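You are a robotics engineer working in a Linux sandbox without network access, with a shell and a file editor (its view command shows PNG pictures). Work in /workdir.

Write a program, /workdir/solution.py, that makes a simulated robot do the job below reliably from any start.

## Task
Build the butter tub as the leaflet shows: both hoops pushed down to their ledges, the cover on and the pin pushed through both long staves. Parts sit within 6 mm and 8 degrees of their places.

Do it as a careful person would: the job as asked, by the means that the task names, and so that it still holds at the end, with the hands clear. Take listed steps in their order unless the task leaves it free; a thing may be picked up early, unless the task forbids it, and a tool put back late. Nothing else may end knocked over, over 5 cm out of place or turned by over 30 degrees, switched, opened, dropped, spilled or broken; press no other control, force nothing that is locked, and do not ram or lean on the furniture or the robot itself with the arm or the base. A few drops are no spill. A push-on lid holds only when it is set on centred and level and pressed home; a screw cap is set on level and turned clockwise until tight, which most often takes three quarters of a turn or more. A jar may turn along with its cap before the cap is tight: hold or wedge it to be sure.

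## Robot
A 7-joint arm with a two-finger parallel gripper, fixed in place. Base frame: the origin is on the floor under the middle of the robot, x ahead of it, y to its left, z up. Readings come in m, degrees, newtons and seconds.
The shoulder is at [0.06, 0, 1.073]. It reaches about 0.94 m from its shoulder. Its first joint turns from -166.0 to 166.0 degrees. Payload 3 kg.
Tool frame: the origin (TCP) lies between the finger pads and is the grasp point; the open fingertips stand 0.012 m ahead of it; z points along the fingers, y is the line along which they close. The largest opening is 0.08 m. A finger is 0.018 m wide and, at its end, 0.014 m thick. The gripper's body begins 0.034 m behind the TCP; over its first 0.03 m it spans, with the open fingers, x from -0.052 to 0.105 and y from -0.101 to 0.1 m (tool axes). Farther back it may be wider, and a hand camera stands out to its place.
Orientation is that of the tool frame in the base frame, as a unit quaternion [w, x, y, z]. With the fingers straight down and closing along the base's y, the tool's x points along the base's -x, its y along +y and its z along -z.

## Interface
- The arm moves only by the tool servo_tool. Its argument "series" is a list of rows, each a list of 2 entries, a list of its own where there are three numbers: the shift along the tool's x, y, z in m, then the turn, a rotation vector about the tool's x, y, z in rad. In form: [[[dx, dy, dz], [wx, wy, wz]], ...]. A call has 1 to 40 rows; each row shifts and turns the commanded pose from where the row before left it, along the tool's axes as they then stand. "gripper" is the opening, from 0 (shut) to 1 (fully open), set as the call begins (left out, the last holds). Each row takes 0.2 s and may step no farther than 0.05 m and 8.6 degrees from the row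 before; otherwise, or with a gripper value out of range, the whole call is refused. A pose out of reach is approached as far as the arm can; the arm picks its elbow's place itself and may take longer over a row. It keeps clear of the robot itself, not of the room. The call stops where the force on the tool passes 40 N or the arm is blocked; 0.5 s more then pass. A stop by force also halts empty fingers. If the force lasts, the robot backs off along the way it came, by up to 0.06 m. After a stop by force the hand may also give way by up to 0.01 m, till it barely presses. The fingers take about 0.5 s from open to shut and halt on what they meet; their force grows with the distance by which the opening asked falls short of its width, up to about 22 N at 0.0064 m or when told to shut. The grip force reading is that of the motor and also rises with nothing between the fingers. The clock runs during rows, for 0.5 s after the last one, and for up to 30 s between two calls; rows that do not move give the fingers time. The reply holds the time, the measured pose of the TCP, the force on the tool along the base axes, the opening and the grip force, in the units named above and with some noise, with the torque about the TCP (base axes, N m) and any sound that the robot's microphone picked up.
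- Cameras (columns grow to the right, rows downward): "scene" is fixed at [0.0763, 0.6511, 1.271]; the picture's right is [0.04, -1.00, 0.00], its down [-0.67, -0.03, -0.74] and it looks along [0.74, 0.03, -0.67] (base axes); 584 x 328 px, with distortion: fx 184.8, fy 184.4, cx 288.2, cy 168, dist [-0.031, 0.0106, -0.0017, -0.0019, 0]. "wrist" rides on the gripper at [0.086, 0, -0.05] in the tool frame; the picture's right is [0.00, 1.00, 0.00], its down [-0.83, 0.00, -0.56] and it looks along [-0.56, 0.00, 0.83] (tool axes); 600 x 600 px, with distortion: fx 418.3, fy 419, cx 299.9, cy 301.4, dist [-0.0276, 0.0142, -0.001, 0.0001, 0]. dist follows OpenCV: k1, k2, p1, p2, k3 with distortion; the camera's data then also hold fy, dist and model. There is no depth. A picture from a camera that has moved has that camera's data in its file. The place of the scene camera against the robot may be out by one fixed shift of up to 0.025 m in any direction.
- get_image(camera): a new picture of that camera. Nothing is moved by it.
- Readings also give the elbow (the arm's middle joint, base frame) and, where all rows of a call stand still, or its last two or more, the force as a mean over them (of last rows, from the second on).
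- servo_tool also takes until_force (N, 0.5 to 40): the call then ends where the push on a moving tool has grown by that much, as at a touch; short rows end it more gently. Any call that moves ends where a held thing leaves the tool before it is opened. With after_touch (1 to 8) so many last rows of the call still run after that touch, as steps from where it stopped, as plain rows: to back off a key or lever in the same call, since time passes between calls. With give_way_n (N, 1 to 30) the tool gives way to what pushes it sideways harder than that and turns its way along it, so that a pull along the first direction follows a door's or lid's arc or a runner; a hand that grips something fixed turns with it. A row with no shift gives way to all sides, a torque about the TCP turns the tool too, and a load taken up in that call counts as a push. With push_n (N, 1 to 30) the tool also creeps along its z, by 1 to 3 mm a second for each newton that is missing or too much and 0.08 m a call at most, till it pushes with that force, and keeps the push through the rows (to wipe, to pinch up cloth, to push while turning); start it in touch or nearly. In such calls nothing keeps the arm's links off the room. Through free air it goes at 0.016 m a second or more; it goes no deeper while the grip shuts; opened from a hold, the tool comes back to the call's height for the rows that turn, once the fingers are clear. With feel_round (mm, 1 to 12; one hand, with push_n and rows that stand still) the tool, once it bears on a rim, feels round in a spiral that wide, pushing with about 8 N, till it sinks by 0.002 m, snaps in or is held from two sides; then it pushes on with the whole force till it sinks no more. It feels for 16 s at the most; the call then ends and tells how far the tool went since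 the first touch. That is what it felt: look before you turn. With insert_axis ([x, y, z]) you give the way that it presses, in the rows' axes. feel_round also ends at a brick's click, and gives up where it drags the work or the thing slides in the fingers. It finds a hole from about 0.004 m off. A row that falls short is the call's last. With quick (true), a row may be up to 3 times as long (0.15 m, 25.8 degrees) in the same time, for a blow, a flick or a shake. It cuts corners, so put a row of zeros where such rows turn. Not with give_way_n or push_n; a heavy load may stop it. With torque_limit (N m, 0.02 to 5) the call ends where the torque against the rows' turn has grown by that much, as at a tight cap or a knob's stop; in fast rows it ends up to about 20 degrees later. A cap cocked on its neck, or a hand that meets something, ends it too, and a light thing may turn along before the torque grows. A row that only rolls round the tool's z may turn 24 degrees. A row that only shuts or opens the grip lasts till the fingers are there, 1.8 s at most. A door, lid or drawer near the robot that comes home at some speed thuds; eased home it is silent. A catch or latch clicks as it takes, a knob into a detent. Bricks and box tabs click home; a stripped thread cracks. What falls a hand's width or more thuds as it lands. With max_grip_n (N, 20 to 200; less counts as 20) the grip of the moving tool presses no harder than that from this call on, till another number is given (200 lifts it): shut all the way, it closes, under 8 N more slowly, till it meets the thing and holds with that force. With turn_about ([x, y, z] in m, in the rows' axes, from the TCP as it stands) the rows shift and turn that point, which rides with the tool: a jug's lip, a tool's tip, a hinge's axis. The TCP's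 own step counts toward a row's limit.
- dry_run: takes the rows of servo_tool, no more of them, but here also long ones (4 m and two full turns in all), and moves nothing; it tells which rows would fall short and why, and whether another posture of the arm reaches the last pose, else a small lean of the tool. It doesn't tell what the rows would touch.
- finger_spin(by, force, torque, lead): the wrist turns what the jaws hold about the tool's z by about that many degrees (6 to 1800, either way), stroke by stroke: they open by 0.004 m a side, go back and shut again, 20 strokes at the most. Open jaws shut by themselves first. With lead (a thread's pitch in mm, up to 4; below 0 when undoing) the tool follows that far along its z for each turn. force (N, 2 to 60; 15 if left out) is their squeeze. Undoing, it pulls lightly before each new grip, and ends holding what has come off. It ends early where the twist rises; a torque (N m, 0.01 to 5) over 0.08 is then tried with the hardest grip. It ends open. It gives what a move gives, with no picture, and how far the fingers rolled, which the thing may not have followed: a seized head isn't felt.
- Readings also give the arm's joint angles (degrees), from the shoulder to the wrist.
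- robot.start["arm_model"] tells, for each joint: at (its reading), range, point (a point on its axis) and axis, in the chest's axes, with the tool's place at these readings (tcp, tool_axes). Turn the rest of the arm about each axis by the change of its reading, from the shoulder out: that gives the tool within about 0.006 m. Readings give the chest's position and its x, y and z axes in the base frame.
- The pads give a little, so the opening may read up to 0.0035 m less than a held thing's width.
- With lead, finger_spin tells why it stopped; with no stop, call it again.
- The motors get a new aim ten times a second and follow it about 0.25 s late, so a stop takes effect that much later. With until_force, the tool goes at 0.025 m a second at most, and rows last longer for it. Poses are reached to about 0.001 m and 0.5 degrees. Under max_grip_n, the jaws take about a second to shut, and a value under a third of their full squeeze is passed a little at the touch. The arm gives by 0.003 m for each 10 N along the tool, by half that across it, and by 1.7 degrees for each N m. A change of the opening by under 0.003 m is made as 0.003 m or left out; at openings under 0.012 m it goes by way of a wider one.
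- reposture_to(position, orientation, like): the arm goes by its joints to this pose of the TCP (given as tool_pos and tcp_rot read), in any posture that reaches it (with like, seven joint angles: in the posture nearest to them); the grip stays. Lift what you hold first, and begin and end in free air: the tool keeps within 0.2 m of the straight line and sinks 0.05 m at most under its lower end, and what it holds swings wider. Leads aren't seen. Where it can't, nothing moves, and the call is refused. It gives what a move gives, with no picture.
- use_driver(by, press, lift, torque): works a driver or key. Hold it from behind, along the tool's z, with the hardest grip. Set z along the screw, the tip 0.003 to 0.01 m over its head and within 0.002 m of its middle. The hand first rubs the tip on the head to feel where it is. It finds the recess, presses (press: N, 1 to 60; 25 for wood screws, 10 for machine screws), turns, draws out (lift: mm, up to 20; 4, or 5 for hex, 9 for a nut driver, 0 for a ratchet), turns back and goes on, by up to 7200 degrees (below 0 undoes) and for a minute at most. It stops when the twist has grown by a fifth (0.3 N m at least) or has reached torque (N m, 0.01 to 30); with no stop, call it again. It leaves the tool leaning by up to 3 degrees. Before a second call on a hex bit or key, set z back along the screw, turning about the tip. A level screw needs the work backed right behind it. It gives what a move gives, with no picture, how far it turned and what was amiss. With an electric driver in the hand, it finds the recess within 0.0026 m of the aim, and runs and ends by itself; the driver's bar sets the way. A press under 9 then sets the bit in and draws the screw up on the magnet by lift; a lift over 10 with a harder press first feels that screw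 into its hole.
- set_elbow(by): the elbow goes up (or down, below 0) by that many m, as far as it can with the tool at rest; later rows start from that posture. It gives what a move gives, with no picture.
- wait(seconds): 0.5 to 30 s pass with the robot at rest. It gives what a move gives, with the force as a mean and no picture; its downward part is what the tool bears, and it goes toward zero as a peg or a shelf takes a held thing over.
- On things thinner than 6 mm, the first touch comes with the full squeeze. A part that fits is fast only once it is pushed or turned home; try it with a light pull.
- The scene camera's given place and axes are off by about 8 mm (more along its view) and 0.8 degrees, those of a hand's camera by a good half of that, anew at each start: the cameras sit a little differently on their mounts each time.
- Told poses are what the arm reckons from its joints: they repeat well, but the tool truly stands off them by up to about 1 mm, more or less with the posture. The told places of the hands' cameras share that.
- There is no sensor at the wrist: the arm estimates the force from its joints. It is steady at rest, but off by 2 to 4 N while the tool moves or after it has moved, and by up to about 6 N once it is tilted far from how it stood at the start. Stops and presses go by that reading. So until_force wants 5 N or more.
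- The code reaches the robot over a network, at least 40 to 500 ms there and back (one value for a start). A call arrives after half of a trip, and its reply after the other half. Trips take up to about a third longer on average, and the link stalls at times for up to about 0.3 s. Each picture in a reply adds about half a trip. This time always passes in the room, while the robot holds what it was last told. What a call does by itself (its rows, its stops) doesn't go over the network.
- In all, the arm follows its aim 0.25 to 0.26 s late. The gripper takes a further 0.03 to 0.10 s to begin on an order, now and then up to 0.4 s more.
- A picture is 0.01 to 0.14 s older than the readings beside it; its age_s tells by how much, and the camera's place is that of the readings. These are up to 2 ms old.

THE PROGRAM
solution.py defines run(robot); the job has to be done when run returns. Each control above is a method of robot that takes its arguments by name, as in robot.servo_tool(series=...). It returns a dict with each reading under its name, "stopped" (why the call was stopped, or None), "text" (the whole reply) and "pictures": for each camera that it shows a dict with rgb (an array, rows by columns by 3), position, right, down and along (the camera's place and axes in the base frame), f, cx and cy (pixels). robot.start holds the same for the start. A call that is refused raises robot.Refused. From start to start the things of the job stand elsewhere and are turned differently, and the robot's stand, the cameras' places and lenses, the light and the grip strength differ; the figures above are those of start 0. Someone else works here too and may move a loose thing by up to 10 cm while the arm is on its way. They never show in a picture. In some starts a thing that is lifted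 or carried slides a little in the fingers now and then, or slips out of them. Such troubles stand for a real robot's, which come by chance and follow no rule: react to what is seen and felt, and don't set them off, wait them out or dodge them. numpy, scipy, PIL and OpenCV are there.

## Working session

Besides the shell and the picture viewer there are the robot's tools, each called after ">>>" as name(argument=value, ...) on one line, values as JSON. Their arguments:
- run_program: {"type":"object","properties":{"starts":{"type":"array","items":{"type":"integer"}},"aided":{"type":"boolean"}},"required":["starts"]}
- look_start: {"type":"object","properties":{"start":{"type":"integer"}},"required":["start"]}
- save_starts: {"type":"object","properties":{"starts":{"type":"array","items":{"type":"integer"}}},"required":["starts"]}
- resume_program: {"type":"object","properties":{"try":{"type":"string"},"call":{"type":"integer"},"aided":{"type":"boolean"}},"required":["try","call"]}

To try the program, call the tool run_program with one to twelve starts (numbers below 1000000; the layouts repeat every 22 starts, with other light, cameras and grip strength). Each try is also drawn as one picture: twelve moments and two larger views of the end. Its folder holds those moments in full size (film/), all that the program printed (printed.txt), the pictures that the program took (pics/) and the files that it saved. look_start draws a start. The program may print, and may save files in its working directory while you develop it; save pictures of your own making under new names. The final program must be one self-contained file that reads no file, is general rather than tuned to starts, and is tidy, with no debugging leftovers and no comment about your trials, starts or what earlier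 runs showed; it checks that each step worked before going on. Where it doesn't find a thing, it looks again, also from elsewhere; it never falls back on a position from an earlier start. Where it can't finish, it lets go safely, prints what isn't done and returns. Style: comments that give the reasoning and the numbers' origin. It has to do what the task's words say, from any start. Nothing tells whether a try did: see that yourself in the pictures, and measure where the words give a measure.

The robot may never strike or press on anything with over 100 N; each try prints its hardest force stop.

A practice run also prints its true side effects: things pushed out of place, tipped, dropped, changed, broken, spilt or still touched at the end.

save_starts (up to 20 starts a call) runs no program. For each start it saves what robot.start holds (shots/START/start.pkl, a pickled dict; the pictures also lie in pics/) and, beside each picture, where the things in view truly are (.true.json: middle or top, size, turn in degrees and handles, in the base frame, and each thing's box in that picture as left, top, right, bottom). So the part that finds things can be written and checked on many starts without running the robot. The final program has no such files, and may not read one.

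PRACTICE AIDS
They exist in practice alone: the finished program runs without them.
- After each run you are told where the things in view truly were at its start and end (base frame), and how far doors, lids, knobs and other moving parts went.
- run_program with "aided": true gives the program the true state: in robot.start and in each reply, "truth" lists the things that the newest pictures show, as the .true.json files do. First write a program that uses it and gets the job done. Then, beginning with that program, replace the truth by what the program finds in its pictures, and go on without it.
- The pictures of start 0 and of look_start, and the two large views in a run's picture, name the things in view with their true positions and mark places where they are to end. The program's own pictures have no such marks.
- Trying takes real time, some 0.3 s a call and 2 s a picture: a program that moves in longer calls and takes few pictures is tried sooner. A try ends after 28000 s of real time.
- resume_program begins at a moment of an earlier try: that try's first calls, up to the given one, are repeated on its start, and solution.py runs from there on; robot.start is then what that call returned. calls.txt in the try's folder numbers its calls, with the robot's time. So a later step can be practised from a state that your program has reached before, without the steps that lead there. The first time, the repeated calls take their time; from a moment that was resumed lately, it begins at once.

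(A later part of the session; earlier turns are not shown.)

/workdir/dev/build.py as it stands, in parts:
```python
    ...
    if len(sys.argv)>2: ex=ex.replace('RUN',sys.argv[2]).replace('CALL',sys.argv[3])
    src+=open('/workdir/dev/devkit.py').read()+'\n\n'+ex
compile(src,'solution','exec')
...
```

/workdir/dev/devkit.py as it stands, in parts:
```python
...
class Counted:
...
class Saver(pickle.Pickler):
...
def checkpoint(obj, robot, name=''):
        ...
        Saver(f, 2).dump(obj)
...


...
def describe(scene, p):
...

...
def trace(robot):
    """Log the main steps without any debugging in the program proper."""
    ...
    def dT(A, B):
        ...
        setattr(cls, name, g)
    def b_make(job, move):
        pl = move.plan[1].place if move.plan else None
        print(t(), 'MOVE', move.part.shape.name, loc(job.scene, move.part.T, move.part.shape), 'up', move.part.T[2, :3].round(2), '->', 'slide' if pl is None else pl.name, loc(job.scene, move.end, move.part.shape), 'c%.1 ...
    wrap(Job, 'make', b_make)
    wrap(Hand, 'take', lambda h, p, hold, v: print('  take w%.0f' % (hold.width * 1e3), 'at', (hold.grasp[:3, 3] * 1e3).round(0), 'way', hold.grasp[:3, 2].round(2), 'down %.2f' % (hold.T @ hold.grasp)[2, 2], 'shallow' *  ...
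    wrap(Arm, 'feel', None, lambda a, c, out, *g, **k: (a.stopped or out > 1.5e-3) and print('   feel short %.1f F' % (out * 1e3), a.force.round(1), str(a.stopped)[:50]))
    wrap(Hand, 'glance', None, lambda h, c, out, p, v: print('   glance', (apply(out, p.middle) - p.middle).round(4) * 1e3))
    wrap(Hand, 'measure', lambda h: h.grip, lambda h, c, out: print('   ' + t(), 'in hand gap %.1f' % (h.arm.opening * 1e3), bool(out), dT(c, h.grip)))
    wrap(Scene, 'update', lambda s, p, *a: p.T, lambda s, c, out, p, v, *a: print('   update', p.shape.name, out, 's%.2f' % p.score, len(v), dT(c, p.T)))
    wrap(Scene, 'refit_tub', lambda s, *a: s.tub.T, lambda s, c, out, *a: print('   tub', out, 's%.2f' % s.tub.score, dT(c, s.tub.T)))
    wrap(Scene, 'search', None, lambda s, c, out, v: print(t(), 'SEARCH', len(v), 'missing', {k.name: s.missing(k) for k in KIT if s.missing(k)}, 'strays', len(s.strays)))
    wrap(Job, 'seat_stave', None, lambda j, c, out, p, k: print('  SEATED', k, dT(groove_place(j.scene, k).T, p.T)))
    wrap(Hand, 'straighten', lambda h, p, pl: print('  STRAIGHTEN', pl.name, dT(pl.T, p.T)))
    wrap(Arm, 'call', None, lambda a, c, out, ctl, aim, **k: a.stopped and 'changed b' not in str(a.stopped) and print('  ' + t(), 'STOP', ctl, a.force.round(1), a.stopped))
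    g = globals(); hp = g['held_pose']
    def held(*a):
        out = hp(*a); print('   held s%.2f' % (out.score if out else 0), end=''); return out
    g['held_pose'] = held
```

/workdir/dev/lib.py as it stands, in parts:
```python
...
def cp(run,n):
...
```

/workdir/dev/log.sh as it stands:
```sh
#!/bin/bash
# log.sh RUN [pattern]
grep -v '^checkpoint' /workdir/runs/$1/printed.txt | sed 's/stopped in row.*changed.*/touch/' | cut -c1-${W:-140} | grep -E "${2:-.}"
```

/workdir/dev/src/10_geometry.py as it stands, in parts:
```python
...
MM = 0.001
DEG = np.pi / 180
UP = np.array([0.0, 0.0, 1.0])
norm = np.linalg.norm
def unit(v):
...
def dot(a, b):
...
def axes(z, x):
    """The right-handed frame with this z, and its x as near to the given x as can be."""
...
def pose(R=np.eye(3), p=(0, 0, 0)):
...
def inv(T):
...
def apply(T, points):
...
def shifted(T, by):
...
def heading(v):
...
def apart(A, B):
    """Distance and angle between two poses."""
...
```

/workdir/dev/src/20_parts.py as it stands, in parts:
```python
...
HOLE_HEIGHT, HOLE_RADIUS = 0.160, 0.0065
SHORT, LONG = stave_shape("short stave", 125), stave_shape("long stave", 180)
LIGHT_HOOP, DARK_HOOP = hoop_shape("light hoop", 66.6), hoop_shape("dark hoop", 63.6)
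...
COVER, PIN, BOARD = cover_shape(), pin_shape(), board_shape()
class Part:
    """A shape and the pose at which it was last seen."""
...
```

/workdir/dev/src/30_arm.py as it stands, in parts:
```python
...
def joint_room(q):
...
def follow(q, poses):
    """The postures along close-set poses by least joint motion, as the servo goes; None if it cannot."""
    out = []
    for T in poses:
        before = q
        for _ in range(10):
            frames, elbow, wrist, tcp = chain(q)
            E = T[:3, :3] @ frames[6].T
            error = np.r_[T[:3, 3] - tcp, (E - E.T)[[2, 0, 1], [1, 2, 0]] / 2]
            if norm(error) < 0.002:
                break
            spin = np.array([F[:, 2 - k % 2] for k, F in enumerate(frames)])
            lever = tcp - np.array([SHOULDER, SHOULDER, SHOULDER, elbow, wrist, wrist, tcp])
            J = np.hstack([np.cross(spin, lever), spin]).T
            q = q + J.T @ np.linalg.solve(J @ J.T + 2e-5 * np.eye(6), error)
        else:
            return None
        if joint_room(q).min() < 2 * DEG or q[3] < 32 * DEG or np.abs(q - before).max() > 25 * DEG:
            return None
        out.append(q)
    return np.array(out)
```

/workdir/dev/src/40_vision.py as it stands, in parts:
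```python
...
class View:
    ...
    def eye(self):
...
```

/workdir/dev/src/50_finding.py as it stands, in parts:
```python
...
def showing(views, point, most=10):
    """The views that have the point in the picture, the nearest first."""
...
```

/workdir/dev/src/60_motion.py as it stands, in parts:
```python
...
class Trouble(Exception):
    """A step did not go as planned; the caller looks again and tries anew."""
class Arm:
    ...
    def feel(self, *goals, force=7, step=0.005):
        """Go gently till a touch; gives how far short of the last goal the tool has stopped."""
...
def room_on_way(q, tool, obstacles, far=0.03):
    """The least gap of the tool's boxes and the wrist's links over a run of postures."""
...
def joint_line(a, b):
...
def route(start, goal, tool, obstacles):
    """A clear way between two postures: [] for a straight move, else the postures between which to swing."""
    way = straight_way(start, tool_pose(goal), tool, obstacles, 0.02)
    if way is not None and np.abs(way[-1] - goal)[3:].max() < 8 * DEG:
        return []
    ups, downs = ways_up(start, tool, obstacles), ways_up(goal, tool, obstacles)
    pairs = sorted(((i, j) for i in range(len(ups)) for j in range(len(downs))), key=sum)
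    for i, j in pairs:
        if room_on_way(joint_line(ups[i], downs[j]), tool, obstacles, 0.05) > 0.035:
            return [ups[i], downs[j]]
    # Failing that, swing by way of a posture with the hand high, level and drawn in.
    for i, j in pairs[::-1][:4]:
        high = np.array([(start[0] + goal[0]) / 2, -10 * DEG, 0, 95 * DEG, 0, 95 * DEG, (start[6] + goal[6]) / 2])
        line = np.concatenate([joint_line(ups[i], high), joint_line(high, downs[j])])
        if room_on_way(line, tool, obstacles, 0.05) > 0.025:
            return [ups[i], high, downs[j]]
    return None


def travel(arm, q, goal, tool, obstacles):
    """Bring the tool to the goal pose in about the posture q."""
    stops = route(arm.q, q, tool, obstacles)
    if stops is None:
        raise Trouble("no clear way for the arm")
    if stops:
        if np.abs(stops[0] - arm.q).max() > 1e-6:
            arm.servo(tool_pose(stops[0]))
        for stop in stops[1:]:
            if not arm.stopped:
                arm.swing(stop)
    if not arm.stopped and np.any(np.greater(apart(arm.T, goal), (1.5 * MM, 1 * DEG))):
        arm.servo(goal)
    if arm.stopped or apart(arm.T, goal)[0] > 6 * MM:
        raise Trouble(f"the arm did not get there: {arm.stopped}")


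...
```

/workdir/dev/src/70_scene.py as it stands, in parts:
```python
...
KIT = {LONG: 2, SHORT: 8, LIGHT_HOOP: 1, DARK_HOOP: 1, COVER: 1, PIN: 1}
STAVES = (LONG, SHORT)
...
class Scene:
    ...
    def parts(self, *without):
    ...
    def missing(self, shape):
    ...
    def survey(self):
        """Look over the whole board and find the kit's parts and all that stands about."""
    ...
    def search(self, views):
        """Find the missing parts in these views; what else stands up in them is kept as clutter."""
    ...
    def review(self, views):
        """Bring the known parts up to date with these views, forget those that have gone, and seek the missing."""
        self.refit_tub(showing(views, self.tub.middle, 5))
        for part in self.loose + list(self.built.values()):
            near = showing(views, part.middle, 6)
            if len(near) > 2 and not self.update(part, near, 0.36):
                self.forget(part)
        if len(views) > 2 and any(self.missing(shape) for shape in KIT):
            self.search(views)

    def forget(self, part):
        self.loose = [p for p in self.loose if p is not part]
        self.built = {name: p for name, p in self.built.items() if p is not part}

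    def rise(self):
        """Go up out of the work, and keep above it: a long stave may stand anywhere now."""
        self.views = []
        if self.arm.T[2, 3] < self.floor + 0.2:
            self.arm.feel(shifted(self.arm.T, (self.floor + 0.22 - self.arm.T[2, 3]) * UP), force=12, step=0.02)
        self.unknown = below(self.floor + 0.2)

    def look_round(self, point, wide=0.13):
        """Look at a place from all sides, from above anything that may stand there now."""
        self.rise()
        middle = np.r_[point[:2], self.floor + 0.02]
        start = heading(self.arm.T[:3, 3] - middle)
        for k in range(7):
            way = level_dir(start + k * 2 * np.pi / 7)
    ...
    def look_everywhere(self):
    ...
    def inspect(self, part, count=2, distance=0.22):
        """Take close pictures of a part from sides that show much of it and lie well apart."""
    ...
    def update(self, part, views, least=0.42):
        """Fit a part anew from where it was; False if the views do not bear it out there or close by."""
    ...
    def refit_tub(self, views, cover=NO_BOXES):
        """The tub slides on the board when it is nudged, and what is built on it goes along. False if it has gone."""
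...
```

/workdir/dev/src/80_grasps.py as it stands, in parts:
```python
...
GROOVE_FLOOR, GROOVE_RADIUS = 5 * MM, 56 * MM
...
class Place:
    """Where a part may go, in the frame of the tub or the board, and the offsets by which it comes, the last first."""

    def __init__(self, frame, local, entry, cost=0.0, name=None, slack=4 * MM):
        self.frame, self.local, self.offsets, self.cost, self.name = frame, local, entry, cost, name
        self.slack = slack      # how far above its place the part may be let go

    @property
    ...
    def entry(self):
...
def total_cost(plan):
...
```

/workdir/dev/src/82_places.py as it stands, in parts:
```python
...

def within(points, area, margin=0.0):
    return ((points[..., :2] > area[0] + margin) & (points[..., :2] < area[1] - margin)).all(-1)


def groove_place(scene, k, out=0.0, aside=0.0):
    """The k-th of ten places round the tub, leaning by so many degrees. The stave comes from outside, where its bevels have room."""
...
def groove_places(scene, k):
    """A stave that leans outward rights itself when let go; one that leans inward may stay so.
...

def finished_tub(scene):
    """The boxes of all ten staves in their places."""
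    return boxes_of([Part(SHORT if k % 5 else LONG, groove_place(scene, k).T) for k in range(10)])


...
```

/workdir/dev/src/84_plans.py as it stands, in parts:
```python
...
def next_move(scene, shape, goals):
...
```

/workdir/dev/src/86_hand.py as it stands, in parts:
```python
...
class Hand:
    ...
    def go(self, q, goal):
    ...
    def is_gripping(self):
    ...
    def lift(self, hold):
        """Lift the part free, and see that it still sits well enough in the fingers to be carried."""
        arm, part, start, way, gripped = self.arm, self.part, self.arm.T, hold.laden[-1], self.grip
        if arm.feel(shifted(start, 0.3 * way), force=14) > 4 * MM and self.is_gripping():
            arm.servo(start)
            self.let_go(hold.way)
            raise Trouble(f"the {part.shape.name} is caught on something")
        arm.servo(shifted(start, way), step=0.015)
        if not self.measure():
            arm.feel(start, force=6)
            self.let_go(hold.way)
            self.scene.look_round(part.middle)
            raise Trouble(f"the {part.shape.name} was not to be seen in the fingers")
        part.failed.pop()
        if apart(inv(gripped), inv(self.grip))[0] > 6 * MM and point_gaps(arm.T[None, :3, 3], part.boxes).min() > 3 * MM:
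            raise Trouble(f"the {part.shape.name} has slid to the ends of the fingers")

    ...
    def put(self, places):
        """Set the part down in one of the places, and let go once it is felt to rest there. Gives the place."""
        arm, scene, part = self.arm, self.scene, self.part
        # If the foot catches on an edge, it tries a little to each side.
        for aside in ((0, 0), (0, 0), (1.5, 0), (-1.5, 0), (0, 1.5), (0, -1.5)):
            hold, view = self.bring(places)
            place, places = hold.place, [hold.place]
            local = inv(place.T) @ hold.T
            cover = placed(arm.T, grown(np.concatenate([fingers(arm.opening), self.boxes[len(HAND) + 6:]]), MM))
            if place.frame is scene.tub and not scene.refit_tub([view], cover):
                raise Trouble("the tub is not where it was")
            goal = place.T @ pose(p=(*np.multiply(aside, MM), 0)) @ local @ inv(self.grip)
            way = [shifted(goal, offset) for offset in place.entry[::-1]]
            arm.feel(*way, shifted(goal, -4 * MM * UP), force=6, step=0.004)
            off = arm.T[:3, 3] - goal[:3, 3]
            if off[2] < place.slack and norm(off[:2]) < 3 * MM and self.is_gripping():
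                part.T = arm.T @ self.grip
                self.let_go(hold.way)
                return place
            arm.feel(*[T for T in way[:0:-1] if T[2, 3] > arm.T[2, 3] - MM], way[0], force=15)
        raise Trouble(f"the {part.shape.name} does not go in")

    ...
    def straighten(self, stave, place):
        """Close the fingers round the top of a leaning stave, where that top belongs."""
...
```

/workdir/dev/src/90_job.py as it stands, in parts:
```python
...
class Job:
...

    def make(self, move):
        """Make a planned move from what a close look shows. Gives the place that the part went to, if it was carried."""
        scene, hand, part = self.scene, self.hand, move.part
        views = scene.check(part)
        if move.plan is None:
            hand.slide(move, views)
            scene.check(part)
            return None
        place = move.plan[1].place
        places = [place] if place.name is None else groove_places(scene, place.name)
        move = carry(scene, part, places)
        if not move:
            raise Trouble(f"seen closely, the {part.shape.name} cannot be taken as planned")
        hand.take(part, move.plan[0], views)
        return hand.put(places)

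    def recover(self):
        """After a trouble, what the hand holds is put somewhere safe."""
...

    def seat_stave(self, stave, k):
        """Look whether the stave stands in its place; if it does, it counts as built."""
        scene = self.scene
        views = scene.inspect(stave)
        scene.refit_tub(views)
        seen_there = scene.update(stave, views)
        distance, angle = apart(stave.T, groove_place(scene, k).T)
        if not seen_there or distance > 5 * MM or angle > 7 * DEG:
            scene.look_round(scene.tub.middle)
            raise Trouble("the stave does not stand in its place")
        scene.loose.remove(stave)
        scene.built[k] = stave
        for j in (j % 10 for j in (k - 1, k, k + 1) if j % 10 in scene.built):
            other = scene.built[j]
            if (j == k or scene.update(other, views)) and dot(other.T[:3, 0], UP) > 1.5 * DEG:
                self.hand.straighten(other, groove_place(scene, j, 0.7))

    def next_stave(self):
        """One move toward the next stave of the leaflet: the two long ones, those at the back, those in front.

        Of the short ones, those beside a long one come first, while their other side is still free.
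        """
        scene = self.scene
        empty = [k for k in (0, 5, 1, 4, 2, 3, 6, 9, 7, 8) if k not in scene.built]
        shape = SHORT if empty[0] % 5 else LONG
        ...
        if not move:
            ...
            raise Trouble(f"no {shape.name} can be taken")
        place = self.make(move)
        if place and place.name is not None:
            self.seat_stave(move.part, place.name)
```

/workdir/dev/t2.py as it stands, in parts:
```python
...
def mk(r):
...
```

```bash
cd /workdir/dev; python - <<'E'
def sub(f,a,b):
    s=open(f).read(); assert s.count(a)==1,(f,a,s.count(a)); open(f,'w').write(s.replace(a,b))
sub('src/30_arm.py','''            q = q + J.T @ np.linalg.solve(J @ J.T + 2e-5 * np.eye(6), error)''',
'''            free = J.T * np.clip(joint_room(q) / (14 * DEG), 0, 1)[:, None] ** 4       # a joint near its stop does less
            q = q + free @ np.linalg.solve(J @ free + 2e-5 * np.eye(6), error)''')
s=open('src/60_motion.py').read()
a=s.index('    for i, j in pairs:\n'); b=s.index('def travel(')
s=s[:a]+'''    # The way may lead through a posture with the hand high, level and drawn in.
    high = np.array([(start[0] + goal[0]) / 2, -10 * DEG, 0, 95 * DEG, 0, 95 * DEG, (start[6] + goal[6]) / 2])
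    routes = [[ups[i], downs[j]] for i, j in pairs] + [[ups[i], high, downs[j]] for i, j in pairs[::-1][:4]]
    rooms = []
    for stops in routes:
        rooms.append(min(room_on_way(joint_line(a, b), tool, obstacles, 0.05) for a, b in zip(stops, stops[1:])))
        if rooms[-1] > 0.035:
            return stops
    return routes[np.argmax(rooms)] if max(rooms) > 0.015 else None


'''+s[b:]
open('src/60_motion.py','w').write(s)
sub('src/86_hand.py','''        part.failed.pop()
''','')
sub('src/86_hand.py','''            arm.feel(*way, shifted(goal, -4 * MM * UP), force=6, step=0.004)
            off = arm.T[:3, 3] - goal[:3, 3]
            if off[2] < place.slack and norm(off[:2]) < 3 * MM and self.is_gripping():
                part.T = arm.T @ self.grip
''','''            back = unit(place.entry[0])
            arm.feel(*way, shifted(goal, -place.beyond * back), force=6, step=0.004)
            off = arm.T[:3, 3] - goal[:3, 3]
            if dot(off, back) < place.slack and norm(np.cross(off, back)) < 3 * MM and self.is_gripping():
                part.T, part.failed = arm.T @ self.grip, []
''')
sub('src/86_hand.py','''            arm.feel(*[T for T in way[:0:-1] if T[2, 3] > arm.T[2, 3] - MM], way[0], force=15)''',
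'''            arm.feel(*[T for T in way[:0:-1] if dot(T[:3, 3] - arm.T[:3, 3], back) > -MM], way[0], force=15)''')
sub('src/80_grasps.py','''name=None, slack=4 * MM):''','''name=None, slack=4 * MM, beyond=4 * MM):''')
sub('src/80_grasps.py','''        self.slack = slack      # how far above its place the part may be let go
''','''        self.slack = slack      # how far short of its place the part may be let go
        self.beyond = beyond    # how far past its place it may go in search of a touch
''')
sub('src/82_places.py','''def finished_tub(scene):''','''def final_places(scene, shape):
    """Where a hoop, the cover or the pin is let go."""
    if shape is PIN:
        # Along the line between the two holes. A push would tip the tub, so the head stays 1.5 mm off the stave.
        near, far = (apply(inv(scene.tub.T) @ scene.built[k].T, (8 * MM, 0, HOLE_HEIGHT)) for k in (0, 5))
        back = unit(near - far)
        return [Place(scene.tub, pose(axes(back, -UP), near - 0.1435 * back), [0.16 * back], name=shape, slack=3 * MM, beyond=0)]
    if shape is COVER:
        return [Place(scene.tub, pose(p=HOME[shape] * UP), [(LONG_TOP + 0.012 - HOME[shape]) * UP], name=shape)]
    # A hoop is led over the short staves till the inner finger is about to meet them.
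    return [Place(scene.tub, pose(p=(SHORT_TOP - 6 * MM) * UP), [(LONG_TOP - SHORT_TOP + 0.018) * UP],
                  name=shape, slack=0.045, beyond=0)]


def place_of(scene, part):
    """The name of the place that a part is in, or None. A hoop has its place once it is round the long staves."""
    shape, T = part.shape, inv(scene.tub.T) @ part.T
    if shape in STAVES:
        k = int(round(heading(T[:3, 3]) / (36 * DEG))) % 10
        there = np.all(np.less(apart(part.T, groove_place(scene, k).T), (5 * MM, 7 * DEG)))
        return k if there and (k % 5 == 0) == (shape is LONG) else None
    if shape is PIN:
        ends = apply(T, [(0, 0, 0), (0, 0, 0.145)]) - (GROOVE_FLOOR + HOLE_HEIGHT) * UP
        there = norm(ends[:, 1:], axis=1).max() < 0.01 and abs(ends[1, 0] - 0.064) < 5 * MM and ends[0, 0] < -0.07
    elif shape is COVER:
        there = norm(T[:3, 3] - HOME[shape] * UP) < 4 * MM and T[2, 2] > np.cos(4 * DEG)
    else:
        there = norm(T[:2, 3]) < 0.012 and HOME[shape] - 0.01 < T[2, 3] < LONG_TOP - 0.005 and T[2, 2] > np.cos(20 * DEG)
    return shape if there else None


def finished_tub(scene):''')
sub('src/82_places.py','''

def within(''','''SHORT_TOP, LONG_TOP = GROOVE_FLOOR + SHORT.height, GROOVE_FLOOR + LONG.height
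# Heights over the board: the hoops' lower rims on their ledges, the cover's plug within the staves.
HOME = {LIGHT_HOOP: 0.060, DARK_HOOP: 0.103, COVER: SHORT_TOP - 8 * MM}


def within(''')
sub('src/70_scene.py','''        for part in self.loose + list(self.built.values()):
            near = showing(views, part.middle, 6)
            if len(near) > 2 and not self.update(part, near, 0.36):
                self.forget(part)
        if len(views) > 2 and any(self.missing(shape) for shape in KIT):
            self.search(views)
''','''        for part in self.loose + list(self.built.values()):
            near = showing(views, part.middle, 6)
            if len(near) > 2 and not self.update(part, near, 0.36) and not self.is_bound(part):
                self.forget(part)
        if len(views) > 2 and any(self.missing(shape) for shape in KIT):
            self.search(views)
        self.sort_out()

    def is_bound(self, part):
        """Staves within a hoop cannot go anywhere, however little is seen of them."""
        return part.shape in STAVES and LIGHT_HOOP in self.built and part in self.built.values()

    def sort_out(self):
        """Parts that are in their places count as built, and all others as loose."""
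        bound = {name: part for name, part in self.built.items() if self.is_bound(part)}
        others = [part for part in self.loose + list(self.built.values()) if part not in bound.values()]
        self.loose, self.built = [], bound
        for part in others:
            name = place_of(self, part)
            if name is None or name in self.built:
                self.loose.append(part)
            else:
                self.built[name] = part
''')
s=open('src/90_job.py').read()
a=s.index('    def seat_stave'); b=s.index('    def next_stave')
s=s[:a]+'''    def seat_stave(self, stave):
        """Look whether the stave stands in its place, and the others still do. Those that lean inward are set upright."""
        scene = self.scene
        views = scene.inspect(stave)
        scene.refit_tub(views)
        seen_there = [scene.update(part, views, 0.42 if part is stave else 0.3) for part in [stave, *scene.built.values()]]
        count = len(scene.built)
        scene.sort_out()
        if not all(seen_there) or len(scene.built) <= count:
            scene.look_round(scene.tub.middle)
        for k, other in scene.built.items():
            if other.T[2, 0] > 1.5 * DEG and other.score > 0.5:
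                self.hand.straighten(other, groove_place(scene, k, 0.7))

'''+s[b:]
s=s.replace("self.seat_stave(move.part, place.name)","self.seat_stave(move.part)")
s=s.replace("places = [place] if place.name is None else groove_places(scene, place.name)","places = [place] if place.name is None else goals or [place]").replace("def make(self, move):","def make(self, move, goals):").replace("self.make(move)","self.make(move, goals)")
s=s.replace("places = [place] if place.name is None else goals or [place]","places = [goal for goal in goals if goal.name == place.name] or [place]")
s+='''
    def fit_part(self, shape):
        """One move toward putting a hoop, the cover or the pin on the tub."""
        scene = self.scene
        goals = final_places(scene, shape)
        move = next_move(scene, shape, goals)
        if not move:
            scene.look_everywhere()
            raise Trouble(f"the {shape.name} cannot be taken")
        if self.make(move, goals) in goals:
            scene.look_round(scene.tub.middle)
'''
open('src/90_job.py','w').write(s)
sub('devkit.py',"def b_make(job, move):","def b_make(job, move, goals):")
sub('devkit.py',"else pl.name, loc","else getattr(pl.name, 'name', pl.name), loc")
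sub('devkit.py',"""lambda j, c, out, p, k: print('  SEATED', k, dT(groove_place(j.scene, k).T, p.T)))""","""lambda j, c, out, p: print('  SEATED', place_of(j.scene, p), dT(groove_place(j.scene, place_of(j.scene, p) or 0).T, p.T), 'built', len(j.scene.built), 'scores', [round(float(q.score), 2) for q in j.scene.built.values()]))""")
sub('devkit.py',"""lambda s, c, out, p, v, *a: print('   update'""","""lambda s, c, out, p, v, *a: (not out or p not in s.built.values() or p.shape not in STAVES or np.any(np.greater(apart(c, p.T), (0.002, 0.025)))) and print('   update'""")
E
cat > ex/e5.py <<'E'
def run(robot):
    robot = Counted(robot); trace(robot)
    job = Job(robot); scene = job.scene
    scene.survey()
    for p in scene.loose: print(describe(scene, p))
    checkpoint(job, robot)
    troubles = 0
    for n in range(36):
        if len(scene.built) == 10 or troubles > 4: break
        try:
            job.next_stave()
        except Trouble as e:
            print('TROUBLE', e); troubles += 1
            job.recover()
        checkpoint(job, robot)
    if len(scene.built) == 10:
        scene.look_round(scene.tub.middle)
        checkpoint(job, robot)
        job.fit_part(LIGHT_HOOP)
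        print([describe(scene, p) for p in scene.parts() if p.shape is LIGHT_HOOP])
        checkpoint(job, robot)
E
python - <<'E'
from t2 import *
scene=mk('007_start0')
scene.loose=[p for p in scene.loose if p.shape not in STAVES]
for k in range(10): scene.built[k]=Part(SHORT if k%5 else LONG,groove_place(scene,k).T)
for shape in (LIGHT_HOOP,DARK_HOOP,COVER,PIN):
    t=time.time(); m=next_move(scene,shape,final_places(scene,shape))
    print(shape.name,m and m.plan and (m.plan[1].place.name and m.plan[1].place.name.name,total_cost(m.plan),m.plan[0].grasp[:3,3],(m.plan[1].T@m.plan[1].grasp)[:3,2]),time.time()-t)
    if m: m.part.T=m.end; scene.sort_out(); print(len(scene.built))
E
python build.py ex/e5.py
```

```text
light hoop None 2.5510787963867188e-05
dark hoop None 1.4781951904296875e-05
cover None 1.1682510375976562e-05
pin None 0.0001823902130126953
```

```bash
cd /workdir/dev; cat > t3.py <<'E'
from lib import *
scene=cp('018_start113',478).scene
scene.loose=[p for p in scene.loose if p.shape not in STAVES]
for k in range(10): scene.built[k]=Part(SHORT if k%5 else LONG,groove_place(scene,k).T)
for shape in (LIGHT_HOOP,DARK_HOOP,COVER,PIN):
  for n in range(3):
    t=time.time(); m=next_move(scene,shape,final_places(scene,shape))
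    print(shape.name,m, m and m.plan and (m.plan[1].place.name and m.plan[1].place.name.name,total_cost(m.plan),m.plan[0].grasp[:3,3],(m.plan[1].T@m.plan[1].grasp)[:3,2]),time.time()-t)
    if m: m.part.T=m.end; scene.sort_out(); print(len(scene.built))
    if shape in scene.built:
        if shape in HOME: m.part.T=scene.tub.T@pose(p=HOME[shape]*UP)
        break
E
python t3.py
```

```text
light hoop <lib.Move object at 0x7f62f85b8c20> ('light hoop', np.float64(0.25581228094121683), array([0.0688, 0.    , 0.021 ]), array([-0., -0., -1.])) 0.12457489967346191
11
dark hoop <lib.Move object at 0x7f62f8843110> ('dark hoop', np.float64(0.25407763894849705), array([0.0658, 0.    , 0.021 ]), array([-0., -0., -1.])) 0.10151004791259766
12
cover <lib.Move object at 0x7f62f883e9e0> None 0.3779890537261963
12
cover <lib.Move object at 0x7f62f883ed70> ('cover', np.float64(1.3449873119332045), array([0.006 , 0.    , 0.0344]), array([-0.3536,  0.3535, -0.866 ])) 0.017558574676513672
13
pin <lib.Move object at 0x7f62f8559b50> ('pin', np.float64(0.54190154686569), array([-0.004 ,  0.    ,  0.1633]), array([-0.2253,  0.6838, -0.694 ])) 0.12370681762695312
14
```

>>> run_program(starts=[0], aided=true)

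```text
start 0: the program ran to its end; ended at 1141 s after 760 calls; force stops 0; side effects: none; picture: runs/020_start0/film.png
truly, at the start (base frame, m): long stave middle [0.381, 0.594, 0.734], turned 12.0 degrees; short stave middle [0.177, 0.463, 0.731], turned -53.0 degrees; short stave middle [0.421, 0.486, 0.754], turned -147.0 degrees; short stave middle [0.349, 0.367, 0.753], turned -148.0 degrees; short stave middle [0.483, 0.135, 0.746], turned 120.0 degrees; long stave middle [0.245, 0.66, 0.727], turned -30.0 degrees; short stave middle [0.477, 0.227, 0.736], turned 48.0 degrees; short stave middle [0.402, 0.523, 0.792], turned -112.0 degrees; short stave middle [0.457, 0.205, 0.753], turned 139.0 degrees; short stave middle [0.5, 0.316, 0.792], turned -115.0 degrees; light hoop middle [0.735, 0.149, 0.738], turned -45.0 degrees; dark hoop middle [0.756, -0.138, 0.738], turned -125.0 degrees; tub cover middle [0.897, 0.043, 0.746], turned -67.0 degrees; locking pin middle [0.575, 0.455, 0.733], turned -128.0 degrees; stave board middle [0.559, 0.219, 0.736], turned -45.0 degrees; tub bottom middle [0.594, 0.255, 0.744], turned -45.0 degrees
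truly, at the end (base frame, m): long stave middle [0.55, 0.298, 0.825], turned 136.0 degrees; short stave middle [0.177, 0.463, 0.731], turned -54.0 degrees; short stave middle [0.421, 0.486, 0.754], turned -147.0 degrees; short stave middle [0.349, 0.367, 0.753], turned -148.0 degrees; short stave middle [0.583, 0.315, 0.797], turned 99.0 degrees; long stave middle [0.638, 0.21, 0.825], turned -45.0 degrees; short stave middle [0.655, 0.245, 0.797], turned -9.0 degrees; short stave middle [0.649, 0.282, 0.797], turned 28.0 degrees; short stave middle [0.622, 0.31, 0.797], turned 63.0 degrees; short stave middle [0.533, 0.263, 0.797], turned 171.0 degrees; light hoop middle [0.735, 0.149, 0.738], turned -45.0 degrees; dark hoop middle [0.756, -0.138, 0.738], turned -125.0 degrees; tub cover middle [0.897, 0.043, 0.746], turned -67.0 degrees; locking pin middle [0.575, 0.455, 0.733], turned -128.0 degrees
 True s0.76 4 [ 0.1 -0.2 -0.1] [ 0.  -0.1  0. ]
   update cover True s0.68 6 [-0.1 -0.1 -0.4] [-0.  -0.1 -0.2]
   update short stave True s0.71 6 [-0.1  0.2 -0.4] [ 0.3 -0.1 -2.2]
   update short stave True s0.80 6 [-0.   0.6  0.1] [0.3 0.1 0.6]
   update short stave True s0.76 6 [-0.1 -0.  -0.5] [ 0.3  0.1 -0.3]
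   update pin True s0.48 6 [ 0.6 -0.1  0.4] [-0.2 -0.  -0. ]
   update short stave False s0.38 5 [0. 0. 0.] [ 0. -0.  0.]
[577 t907 c56] SEARCH 20 missing {'long stave': 1, 'short stave': 3} strays 1
TROUBLE no long stave can be taken
checkpoint 577  t=907 cpu=56
   tub True s0.35 [0. 0. 0.] [0. 0. 0.]
   update light hoop True s0.60 6 [ 0.2  0.1 -0.2] [-0.  -0.1  0. ]
   update dark hoop True s0.69 5 [-0.2  0.3  0.4] [0.  0.2 0. ]
   update cover True s0.64 5 [-0. -0.  0.] [ 0.1  0.  -0.1]
   update short stave True s0.73 6 [-0.2 -0.  -0. ] [ 0.  -0.   0.1]
   update short stave True s0.74 6 [-0.2 -0.   0. ] [ 0. -0.  0.]
   update short stave True s0.77 6 [-0.1  0.1  0.1] [ 0.  -0.  -0.2]
   update pin True s0.47 6 [ 0.  -0.3  0. ] [-0.1 -0.  -2. ]
[638 t984 c64] SEARCH 20 missing {'long stave': 1, 'short stave': 3} strays 0
TROUBLE no long stave can be taken
checkpoint 638  t=984 cpu=64
   tub True s0.36 [0. 0. 0.] [0. 0. 0.]
   update light hoop True s0.59 6 [-0.1  0.1  0. ] [ 0.1 -0.   0. ]
   update dark hoop True s0.71 5 [-0.  -0.2  0. ] [-0.  0. -0.]
   update cover True s0.65 5 [ 0.1 -0.   0. ] [0.  0.2 0.1]
   update short stave True s0.71 6 [0.3 0.1 0.1] [-0.   0.   0.1]
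   update short stave True s0.77 6 [-0.1 -0.  -0. ] [ 0.1 -0.1 -0. ]
   update short stave True s0.75 6 [0.1 0.  0. ] [-0.   0.  -0.2]
   update pin True s0.46 6 [-0.   0.2  0.1] [ 0.  -0.  -4.1]
[699 t1063 c71] SEARCH 20 missing {'long stave': 1, 'short stave': 3} strays 0
TROUBLE no long stave can be taken
checkpoint 699  t=1063 cpu=71
   tub True s0.37 [0. 0. 0.] [0. 0. 0.]
   update light hoop True s0.59 6 [ 0.  -0.2 -0.1] [-0.  0.  0.]
   update dark hoop True s0.70 5 [-0.   0.  -0.1] [ 0.1 -0.  -0. ]
   update cover True s0.62 5 [-0.2 -0.1 -0.4] [-0.1 -0.3  0.1]
   update short stave True s0.70 6 [-0.1 -0.1 -0. ] [-0.   0.   0.1]
   update short stave True s0.75 6 [0.5 0.2 0. ] [ 0.  -0.  -0.1]
   update short stave True s0.76 6 [ 0.1 -0.1 -0.2] [-0.  -0.1  0.3]
   update pin True s0.46 6 [ 0.1 -0.1  0.1] [-0.   0.  -0.1]
[760 t1140 c78] SEARCH 20 missing {'long stave': 1, 'short stave': 3} strays 1
TROUBLE no long stave can be taken
checkpoint 760  t=1140 cpu=78
```

```bash
cd /workdir/dev; ./log.sh 020_start0 'MOVE|TROUBLE|SEATED|STRAIGHT|STOP|SEARCH|False|tilt' | head -64;  ./log.sh 020_start0 | grep -B14 -A22 -m1 'SEARCH 7'
```

```text
[90 t120 c23] SEARCH 25 missing {} strays 1
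light hoop s0.58 at [174.5  24.8   8.4] base [0.7349 0.1485 0.7381] tilt 0.2 x.up 0.00
dark hoop s0.71 at [ 391.8 -163.2    8.4] base [ 0.7556 -0.138   0.7381] tilt 0.2 x.up 0.00
cover s0.66 at [364.1  64.1  16. ] base [0.8967 0.0422 0.7456] tilt 0.2 x.up -0.00
long stave s0.67 at [-534.1   39.4   -3.6] base [0.2443 0.6601 0.7263] tilt 90.0 x.up 1.00
short stave s0.73 at [-252.9  -94.5   23.2] base [0.3484 0.3666 0.7529] tilt 73.6 x.up -0.95
short stave s0.79 at [-442.1 -147.9    1.2] base [0.1768 0.4625 0.731 ] tilt 94.0 x.up -0.92
short stave s0.70 at [-286.6   40.7   24.7] base [0.4202 0.4859 0.7545] tilt 71.9 x.up -0.95
long stave s0.57 at [-390.9   89.6    4.9] base [0.3811 0.5942 0.7347] tilt 93.8 x.up -0.99
short stave s0.55 at [   6.  -163.6   15.9] base [0.4826 0.1346 0.7456] tilt 89.9 x.up 0.81
short stave s0.76 at [ -62.2 -132.7   22.7] base [0.4563 0.2046 0.7524] tilt 74.1 x.up 0.96
short stave s0.64 at [-110.4  -23.    63.2] base [0.4997 0.3162 0.7929] tilt 0.0 x.up 0.00
short stave s0.60 at [-326.3   53.8   62.9] base [0.4014 0.5233 0.7926] tilt 0.1 x.up 0.00
short stave s0.60 at [ -63.6 -102.2    7.2] base [0.4768 0.2272 0.7369] tilt 92.3 x.up -1.00
pin s0.48 at [-155.1  129.     2.8] base [0.5756 0.4553 0.7326] tilt 83.7 x.up -0.02
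[90 t120 c24] MOVE short stave (-110,-23,63) up [ 0. -0.  1.] -> None (-375,-135,63) c1.4
[116 t180 c26] MOVE short stave (6,-164,16) up [ 0.81 -0.58  0.  ] -> slide (57,-185,7) cinf
   update short stave False s0.68 2 [0. 0. 0.] [-0.  0.  0.]
TROUBLE the short stave was not where it had been seen
[157 t237 c28] MOVE short stave (-66,-134,22) up [ 0.96 -0.    0.28] -> None (-320,-135,63) c2.0
[181 t277 c30] MOVE short stave (-72,-99,8) up [-1.    0.1   0.01] -> None (-375,5,63) c2.8
[207 t321 c31] MOVE short stave (1,-160,7) up [ 1. -0.  0.] -> None (-210,-135,63) c2.9
[235 t364 c32] MOVE long stave (-391,90,5) up [-0.99 -0.1  -0.07] -> 5 (-64,-1,95) c1.8
  SEATED 5 [-0.5  1.3 -0.1] [ 0.  -0.1  0.7] built 1 scores [0.58]
[271 t423 c34] MOVE long stave (-534,39,-4) up [1.   0.02 0.  ] -> 0 (64,0,95) c1.0
  SEATED 0 [ 0.1 -0.2 -0.1] [-0.  -0.3 -1.1] built 2 scores [0.56, 0.52]
[310 t487 c35] MOVE short stave (-375,5,63) up [-0. -0.  1.] -> 1 (51,39,68) c1.5
  SEATED 1 [-1.3  0.8 -0.3] [-0.1  0.3  0.5] built 3 scores [0.67, 0.57, 0.55]
[348 t552 c37] MOVE short stave (-209,-135,63) up [ 0.01 -0.    1.  ] -> 4 (-52,39,68) c1.5
  SEATED 4 [-0.9  0.9 -0.3] [ 0.   0.  -0.2] built 4 scores [0.55, 0.42, 0.51, 0.47]
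[385 t620 c39] MOVE short stave (-326,54,63) up [0. 0. 1.] -> 2 (20,60,68) c0.5
  SEATED 2 [-1.  -0.4 -0.5] [-0.1  0.1  1.3] built 5 scores [0.66, 0.39, 0.52, 0.51, 0.45]
[420 t677 c40] MOVE short stave (-320,-135,62) up [-0.  0.  1.] -> 3 (-20,60,68) c0.5
  SEATED 3 [-1.5 -0.9 -0.1] [-0.1  0.1 -1. ] built 6 scores [0.57, 0.59, 0.38, 0.52, 0.53, 0.5]
[459 t742 c42] MOVE short stave (-374,-134,62) up [-0.  0.  1.] -> 6 (-52,-38,68) c1.6
   update short stave False s0.44 5 [0. 0. 0.] [-0. -0. -0.]
   update short stave False s0.45 6 [0. 0. 0.] [0. 0. 0.]
   update long stave False s0.38 4 [0. 0. 0.] [0. 0. 0.]
[516 t829 c49] SEARCH 7 missing {'long stave': 1, 'short stave': 2} strays 0
  SEATED 6 [-1.5  1.1 -0.4] [ 0.  -0.  -0.1] built 4 scores [0.57, 0.5, 0.38, 0.52]
   update short stave False s0.38 5 [0. 0. 0.] [ 0. -0.  0.]
[577 t907 c56] SEARCH 20 missing {'long stave': 1, 'short stave': 3} strays 1
TROUBLE no long stave can be taken
[638 t984 c64] SEARCH 20 missing {'long stave': 1, 'short stave': 3} strays 0
TROUBLE no long stave can be taken
[699 t1063 c71] SEARCH 20 missing {'long stave': 1, 'short stave': 3} strays 0
TROUBLE no long stave can be taken
[760 t1140 c78] SEARCH 20 missing {'long stave': 1, 'short stave': 3} strays 1
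TROUBLE no long stave can be taken
   feel short 4.4 F [-0.1  1.   0.5] touch
   tub True s0.53 [ 0.4 -0.8  0. ] [ 0.   0.  -0.5]
   update short stave True s0.55 2 [-1.5  1.5 -0.9] [ 1.2 -1.6 -0.9]
   update short stave True s0.72 2 [ 4.9  4.7 -0.1] [ 2.3 -1.9  2.4]
   update short stave True s0.44 2 [ 6.7 -4.  -0.2] [-2.9 -2.9 -1.4]
   update short stave True s0.45 2 [-0.7 -1.2  0.2] [-0.3  0.8 -3.2]
   update short stave True s0.43 2 [-2.7 -1.9  0.2] [-0.6  1.2 -1.8]
   tub True s0.46 [-0.4 -0.  -0. ] [0. 0. 0.]
   update light hoop True s0.57 6 [ 0.2 -0.2 -0.1] [-0.2  0.1 -0. ]
   update pin True s0.44 6 [-0.2  1.1 -0.6] [ 0.6 -0.1  2.7]
   update short stave True s0.57 4 [-4.4 -4.8  1.2] [-2.3  1.8 -1.9]
   update short stave False s0.44 5 [0. 0. 0.] [-0. -0. -0.]
   update short stave False s0.45 6 [0. 0. 0.] [0. 0. 0.]
   update long stave False s0.38 4 [0. 0. 0.] [0. 0. 0.]
[516 t829 c49] SEARCH 7 missing {'long stave': 1, 'short stave': 2} strays 0
  SEATED 6 [-1.5  1.1 -0.4] [ 0.  -0.  -0.1] built 4 scores [0.57, 0.5, 0.38, 0.52]
   tub True s0.39 [0. 0. 0.] [0. 0. 0.]
   update light hoop True s0.62 6 [-0.3 -0.1  0.2] [0.2 0.1 0. ]
   update dark hoop True s0.76 4 [ 0.1 -0.2 -0.1] [ 0.  -0.1  0. ]
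   update cover True s0.68 6 [-0.1 -0.1 -0.4] [-0.  -0.1 -0.2]
   update short stave True s0.71 6 [-0.1  0.2 -0.4] [ 0.3 -0.1 -2.2]
   update short stave True s0.80 6 [-0.   0.6  0.1] [0.3 0.1 0.6]
   update short stave True s0.76 6 [-0.1 -0.  -0.5] [ 0.3  0.1 -0.3]
   update pin True s0.48 6 [ 0.6 -0.1  0.4] [-0.2 -0.  -0. ]
   update short stave False s0.38 5 [0. 0. 0.] [ 0. -0.  0.]
[577 t907 c56] SEARCH 20 missing {'long stave': 1, 'short stave': 3} strays 1
TROUBLE no long stave can be taken
   tub True s0.35 [0. 0. 0.] [0. 0. 0.]
   update light hoop True s0.60 6 [ 0.2  0.1 -0.2] [-0.  -0.1  0. ]
   update dark hoop True s0.69 5 [-0.2  0.3  0.4] [0.  0.2 0. ]
   update cover True s0.64 5 [-0. -0.  0.] [ 0.1  0.  -0.1]
   update short stave True s0.73 6 [-0.2 -0.  -0. ] [ 0.  -0.   0.1]
   update short stave True s0.74 6 [-0.2 -0.   0. ] [ 0. -0.  0.]
   update short stave True s0.77 6 [-0.1  0.1  0.1] [ 0.  -0.  -0.2]
   update pin True s0.47 6 [ 0.  -0.3  0. ] [-0.1 -0.  -2. ]
[638 t984 c64] SEARCH 20 missing {'long stave': 1, 'short stave': 3} strays 0
TROUBLE no long stave can be taken
```

```bash
cd /workdir/dev; ls; wc -l src/*.py; ls ex; ls ../runs | tail -5
```

```text
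D1.npy
ba.py
build.py
cal.py
devkit.py
ex
explib.py
gfit.py
kin.py
lib.py
log.sh
m1.py
m2.py
m3.py
m4.py
m5.py
meas.py
mont.py
o1.txt
o2.txt
ref.py
src
st.py
stave.pkl
t.py
t2.py
t3.py
t4.py
tub.pkl
v.py
   181 src/10_geometry.py
   204 src/20_parts.py
   122 src/30_arm.py
   278 src/40_vision.py
   450 src/50_finding.py
   182 src/60_motion.py
   297 src/70_scene.py
   303 src/80_grasps.py
   200 src/82_places.py
   146 src/84_plans.py
   225 src/86_hand.py
    82 src/90_job.py
  2670 total
e1.py
e2.py
e3.py
e4.py
e5.py
e6.py
016_start113
017_start113
018_start113
019_start113
020_start0
```

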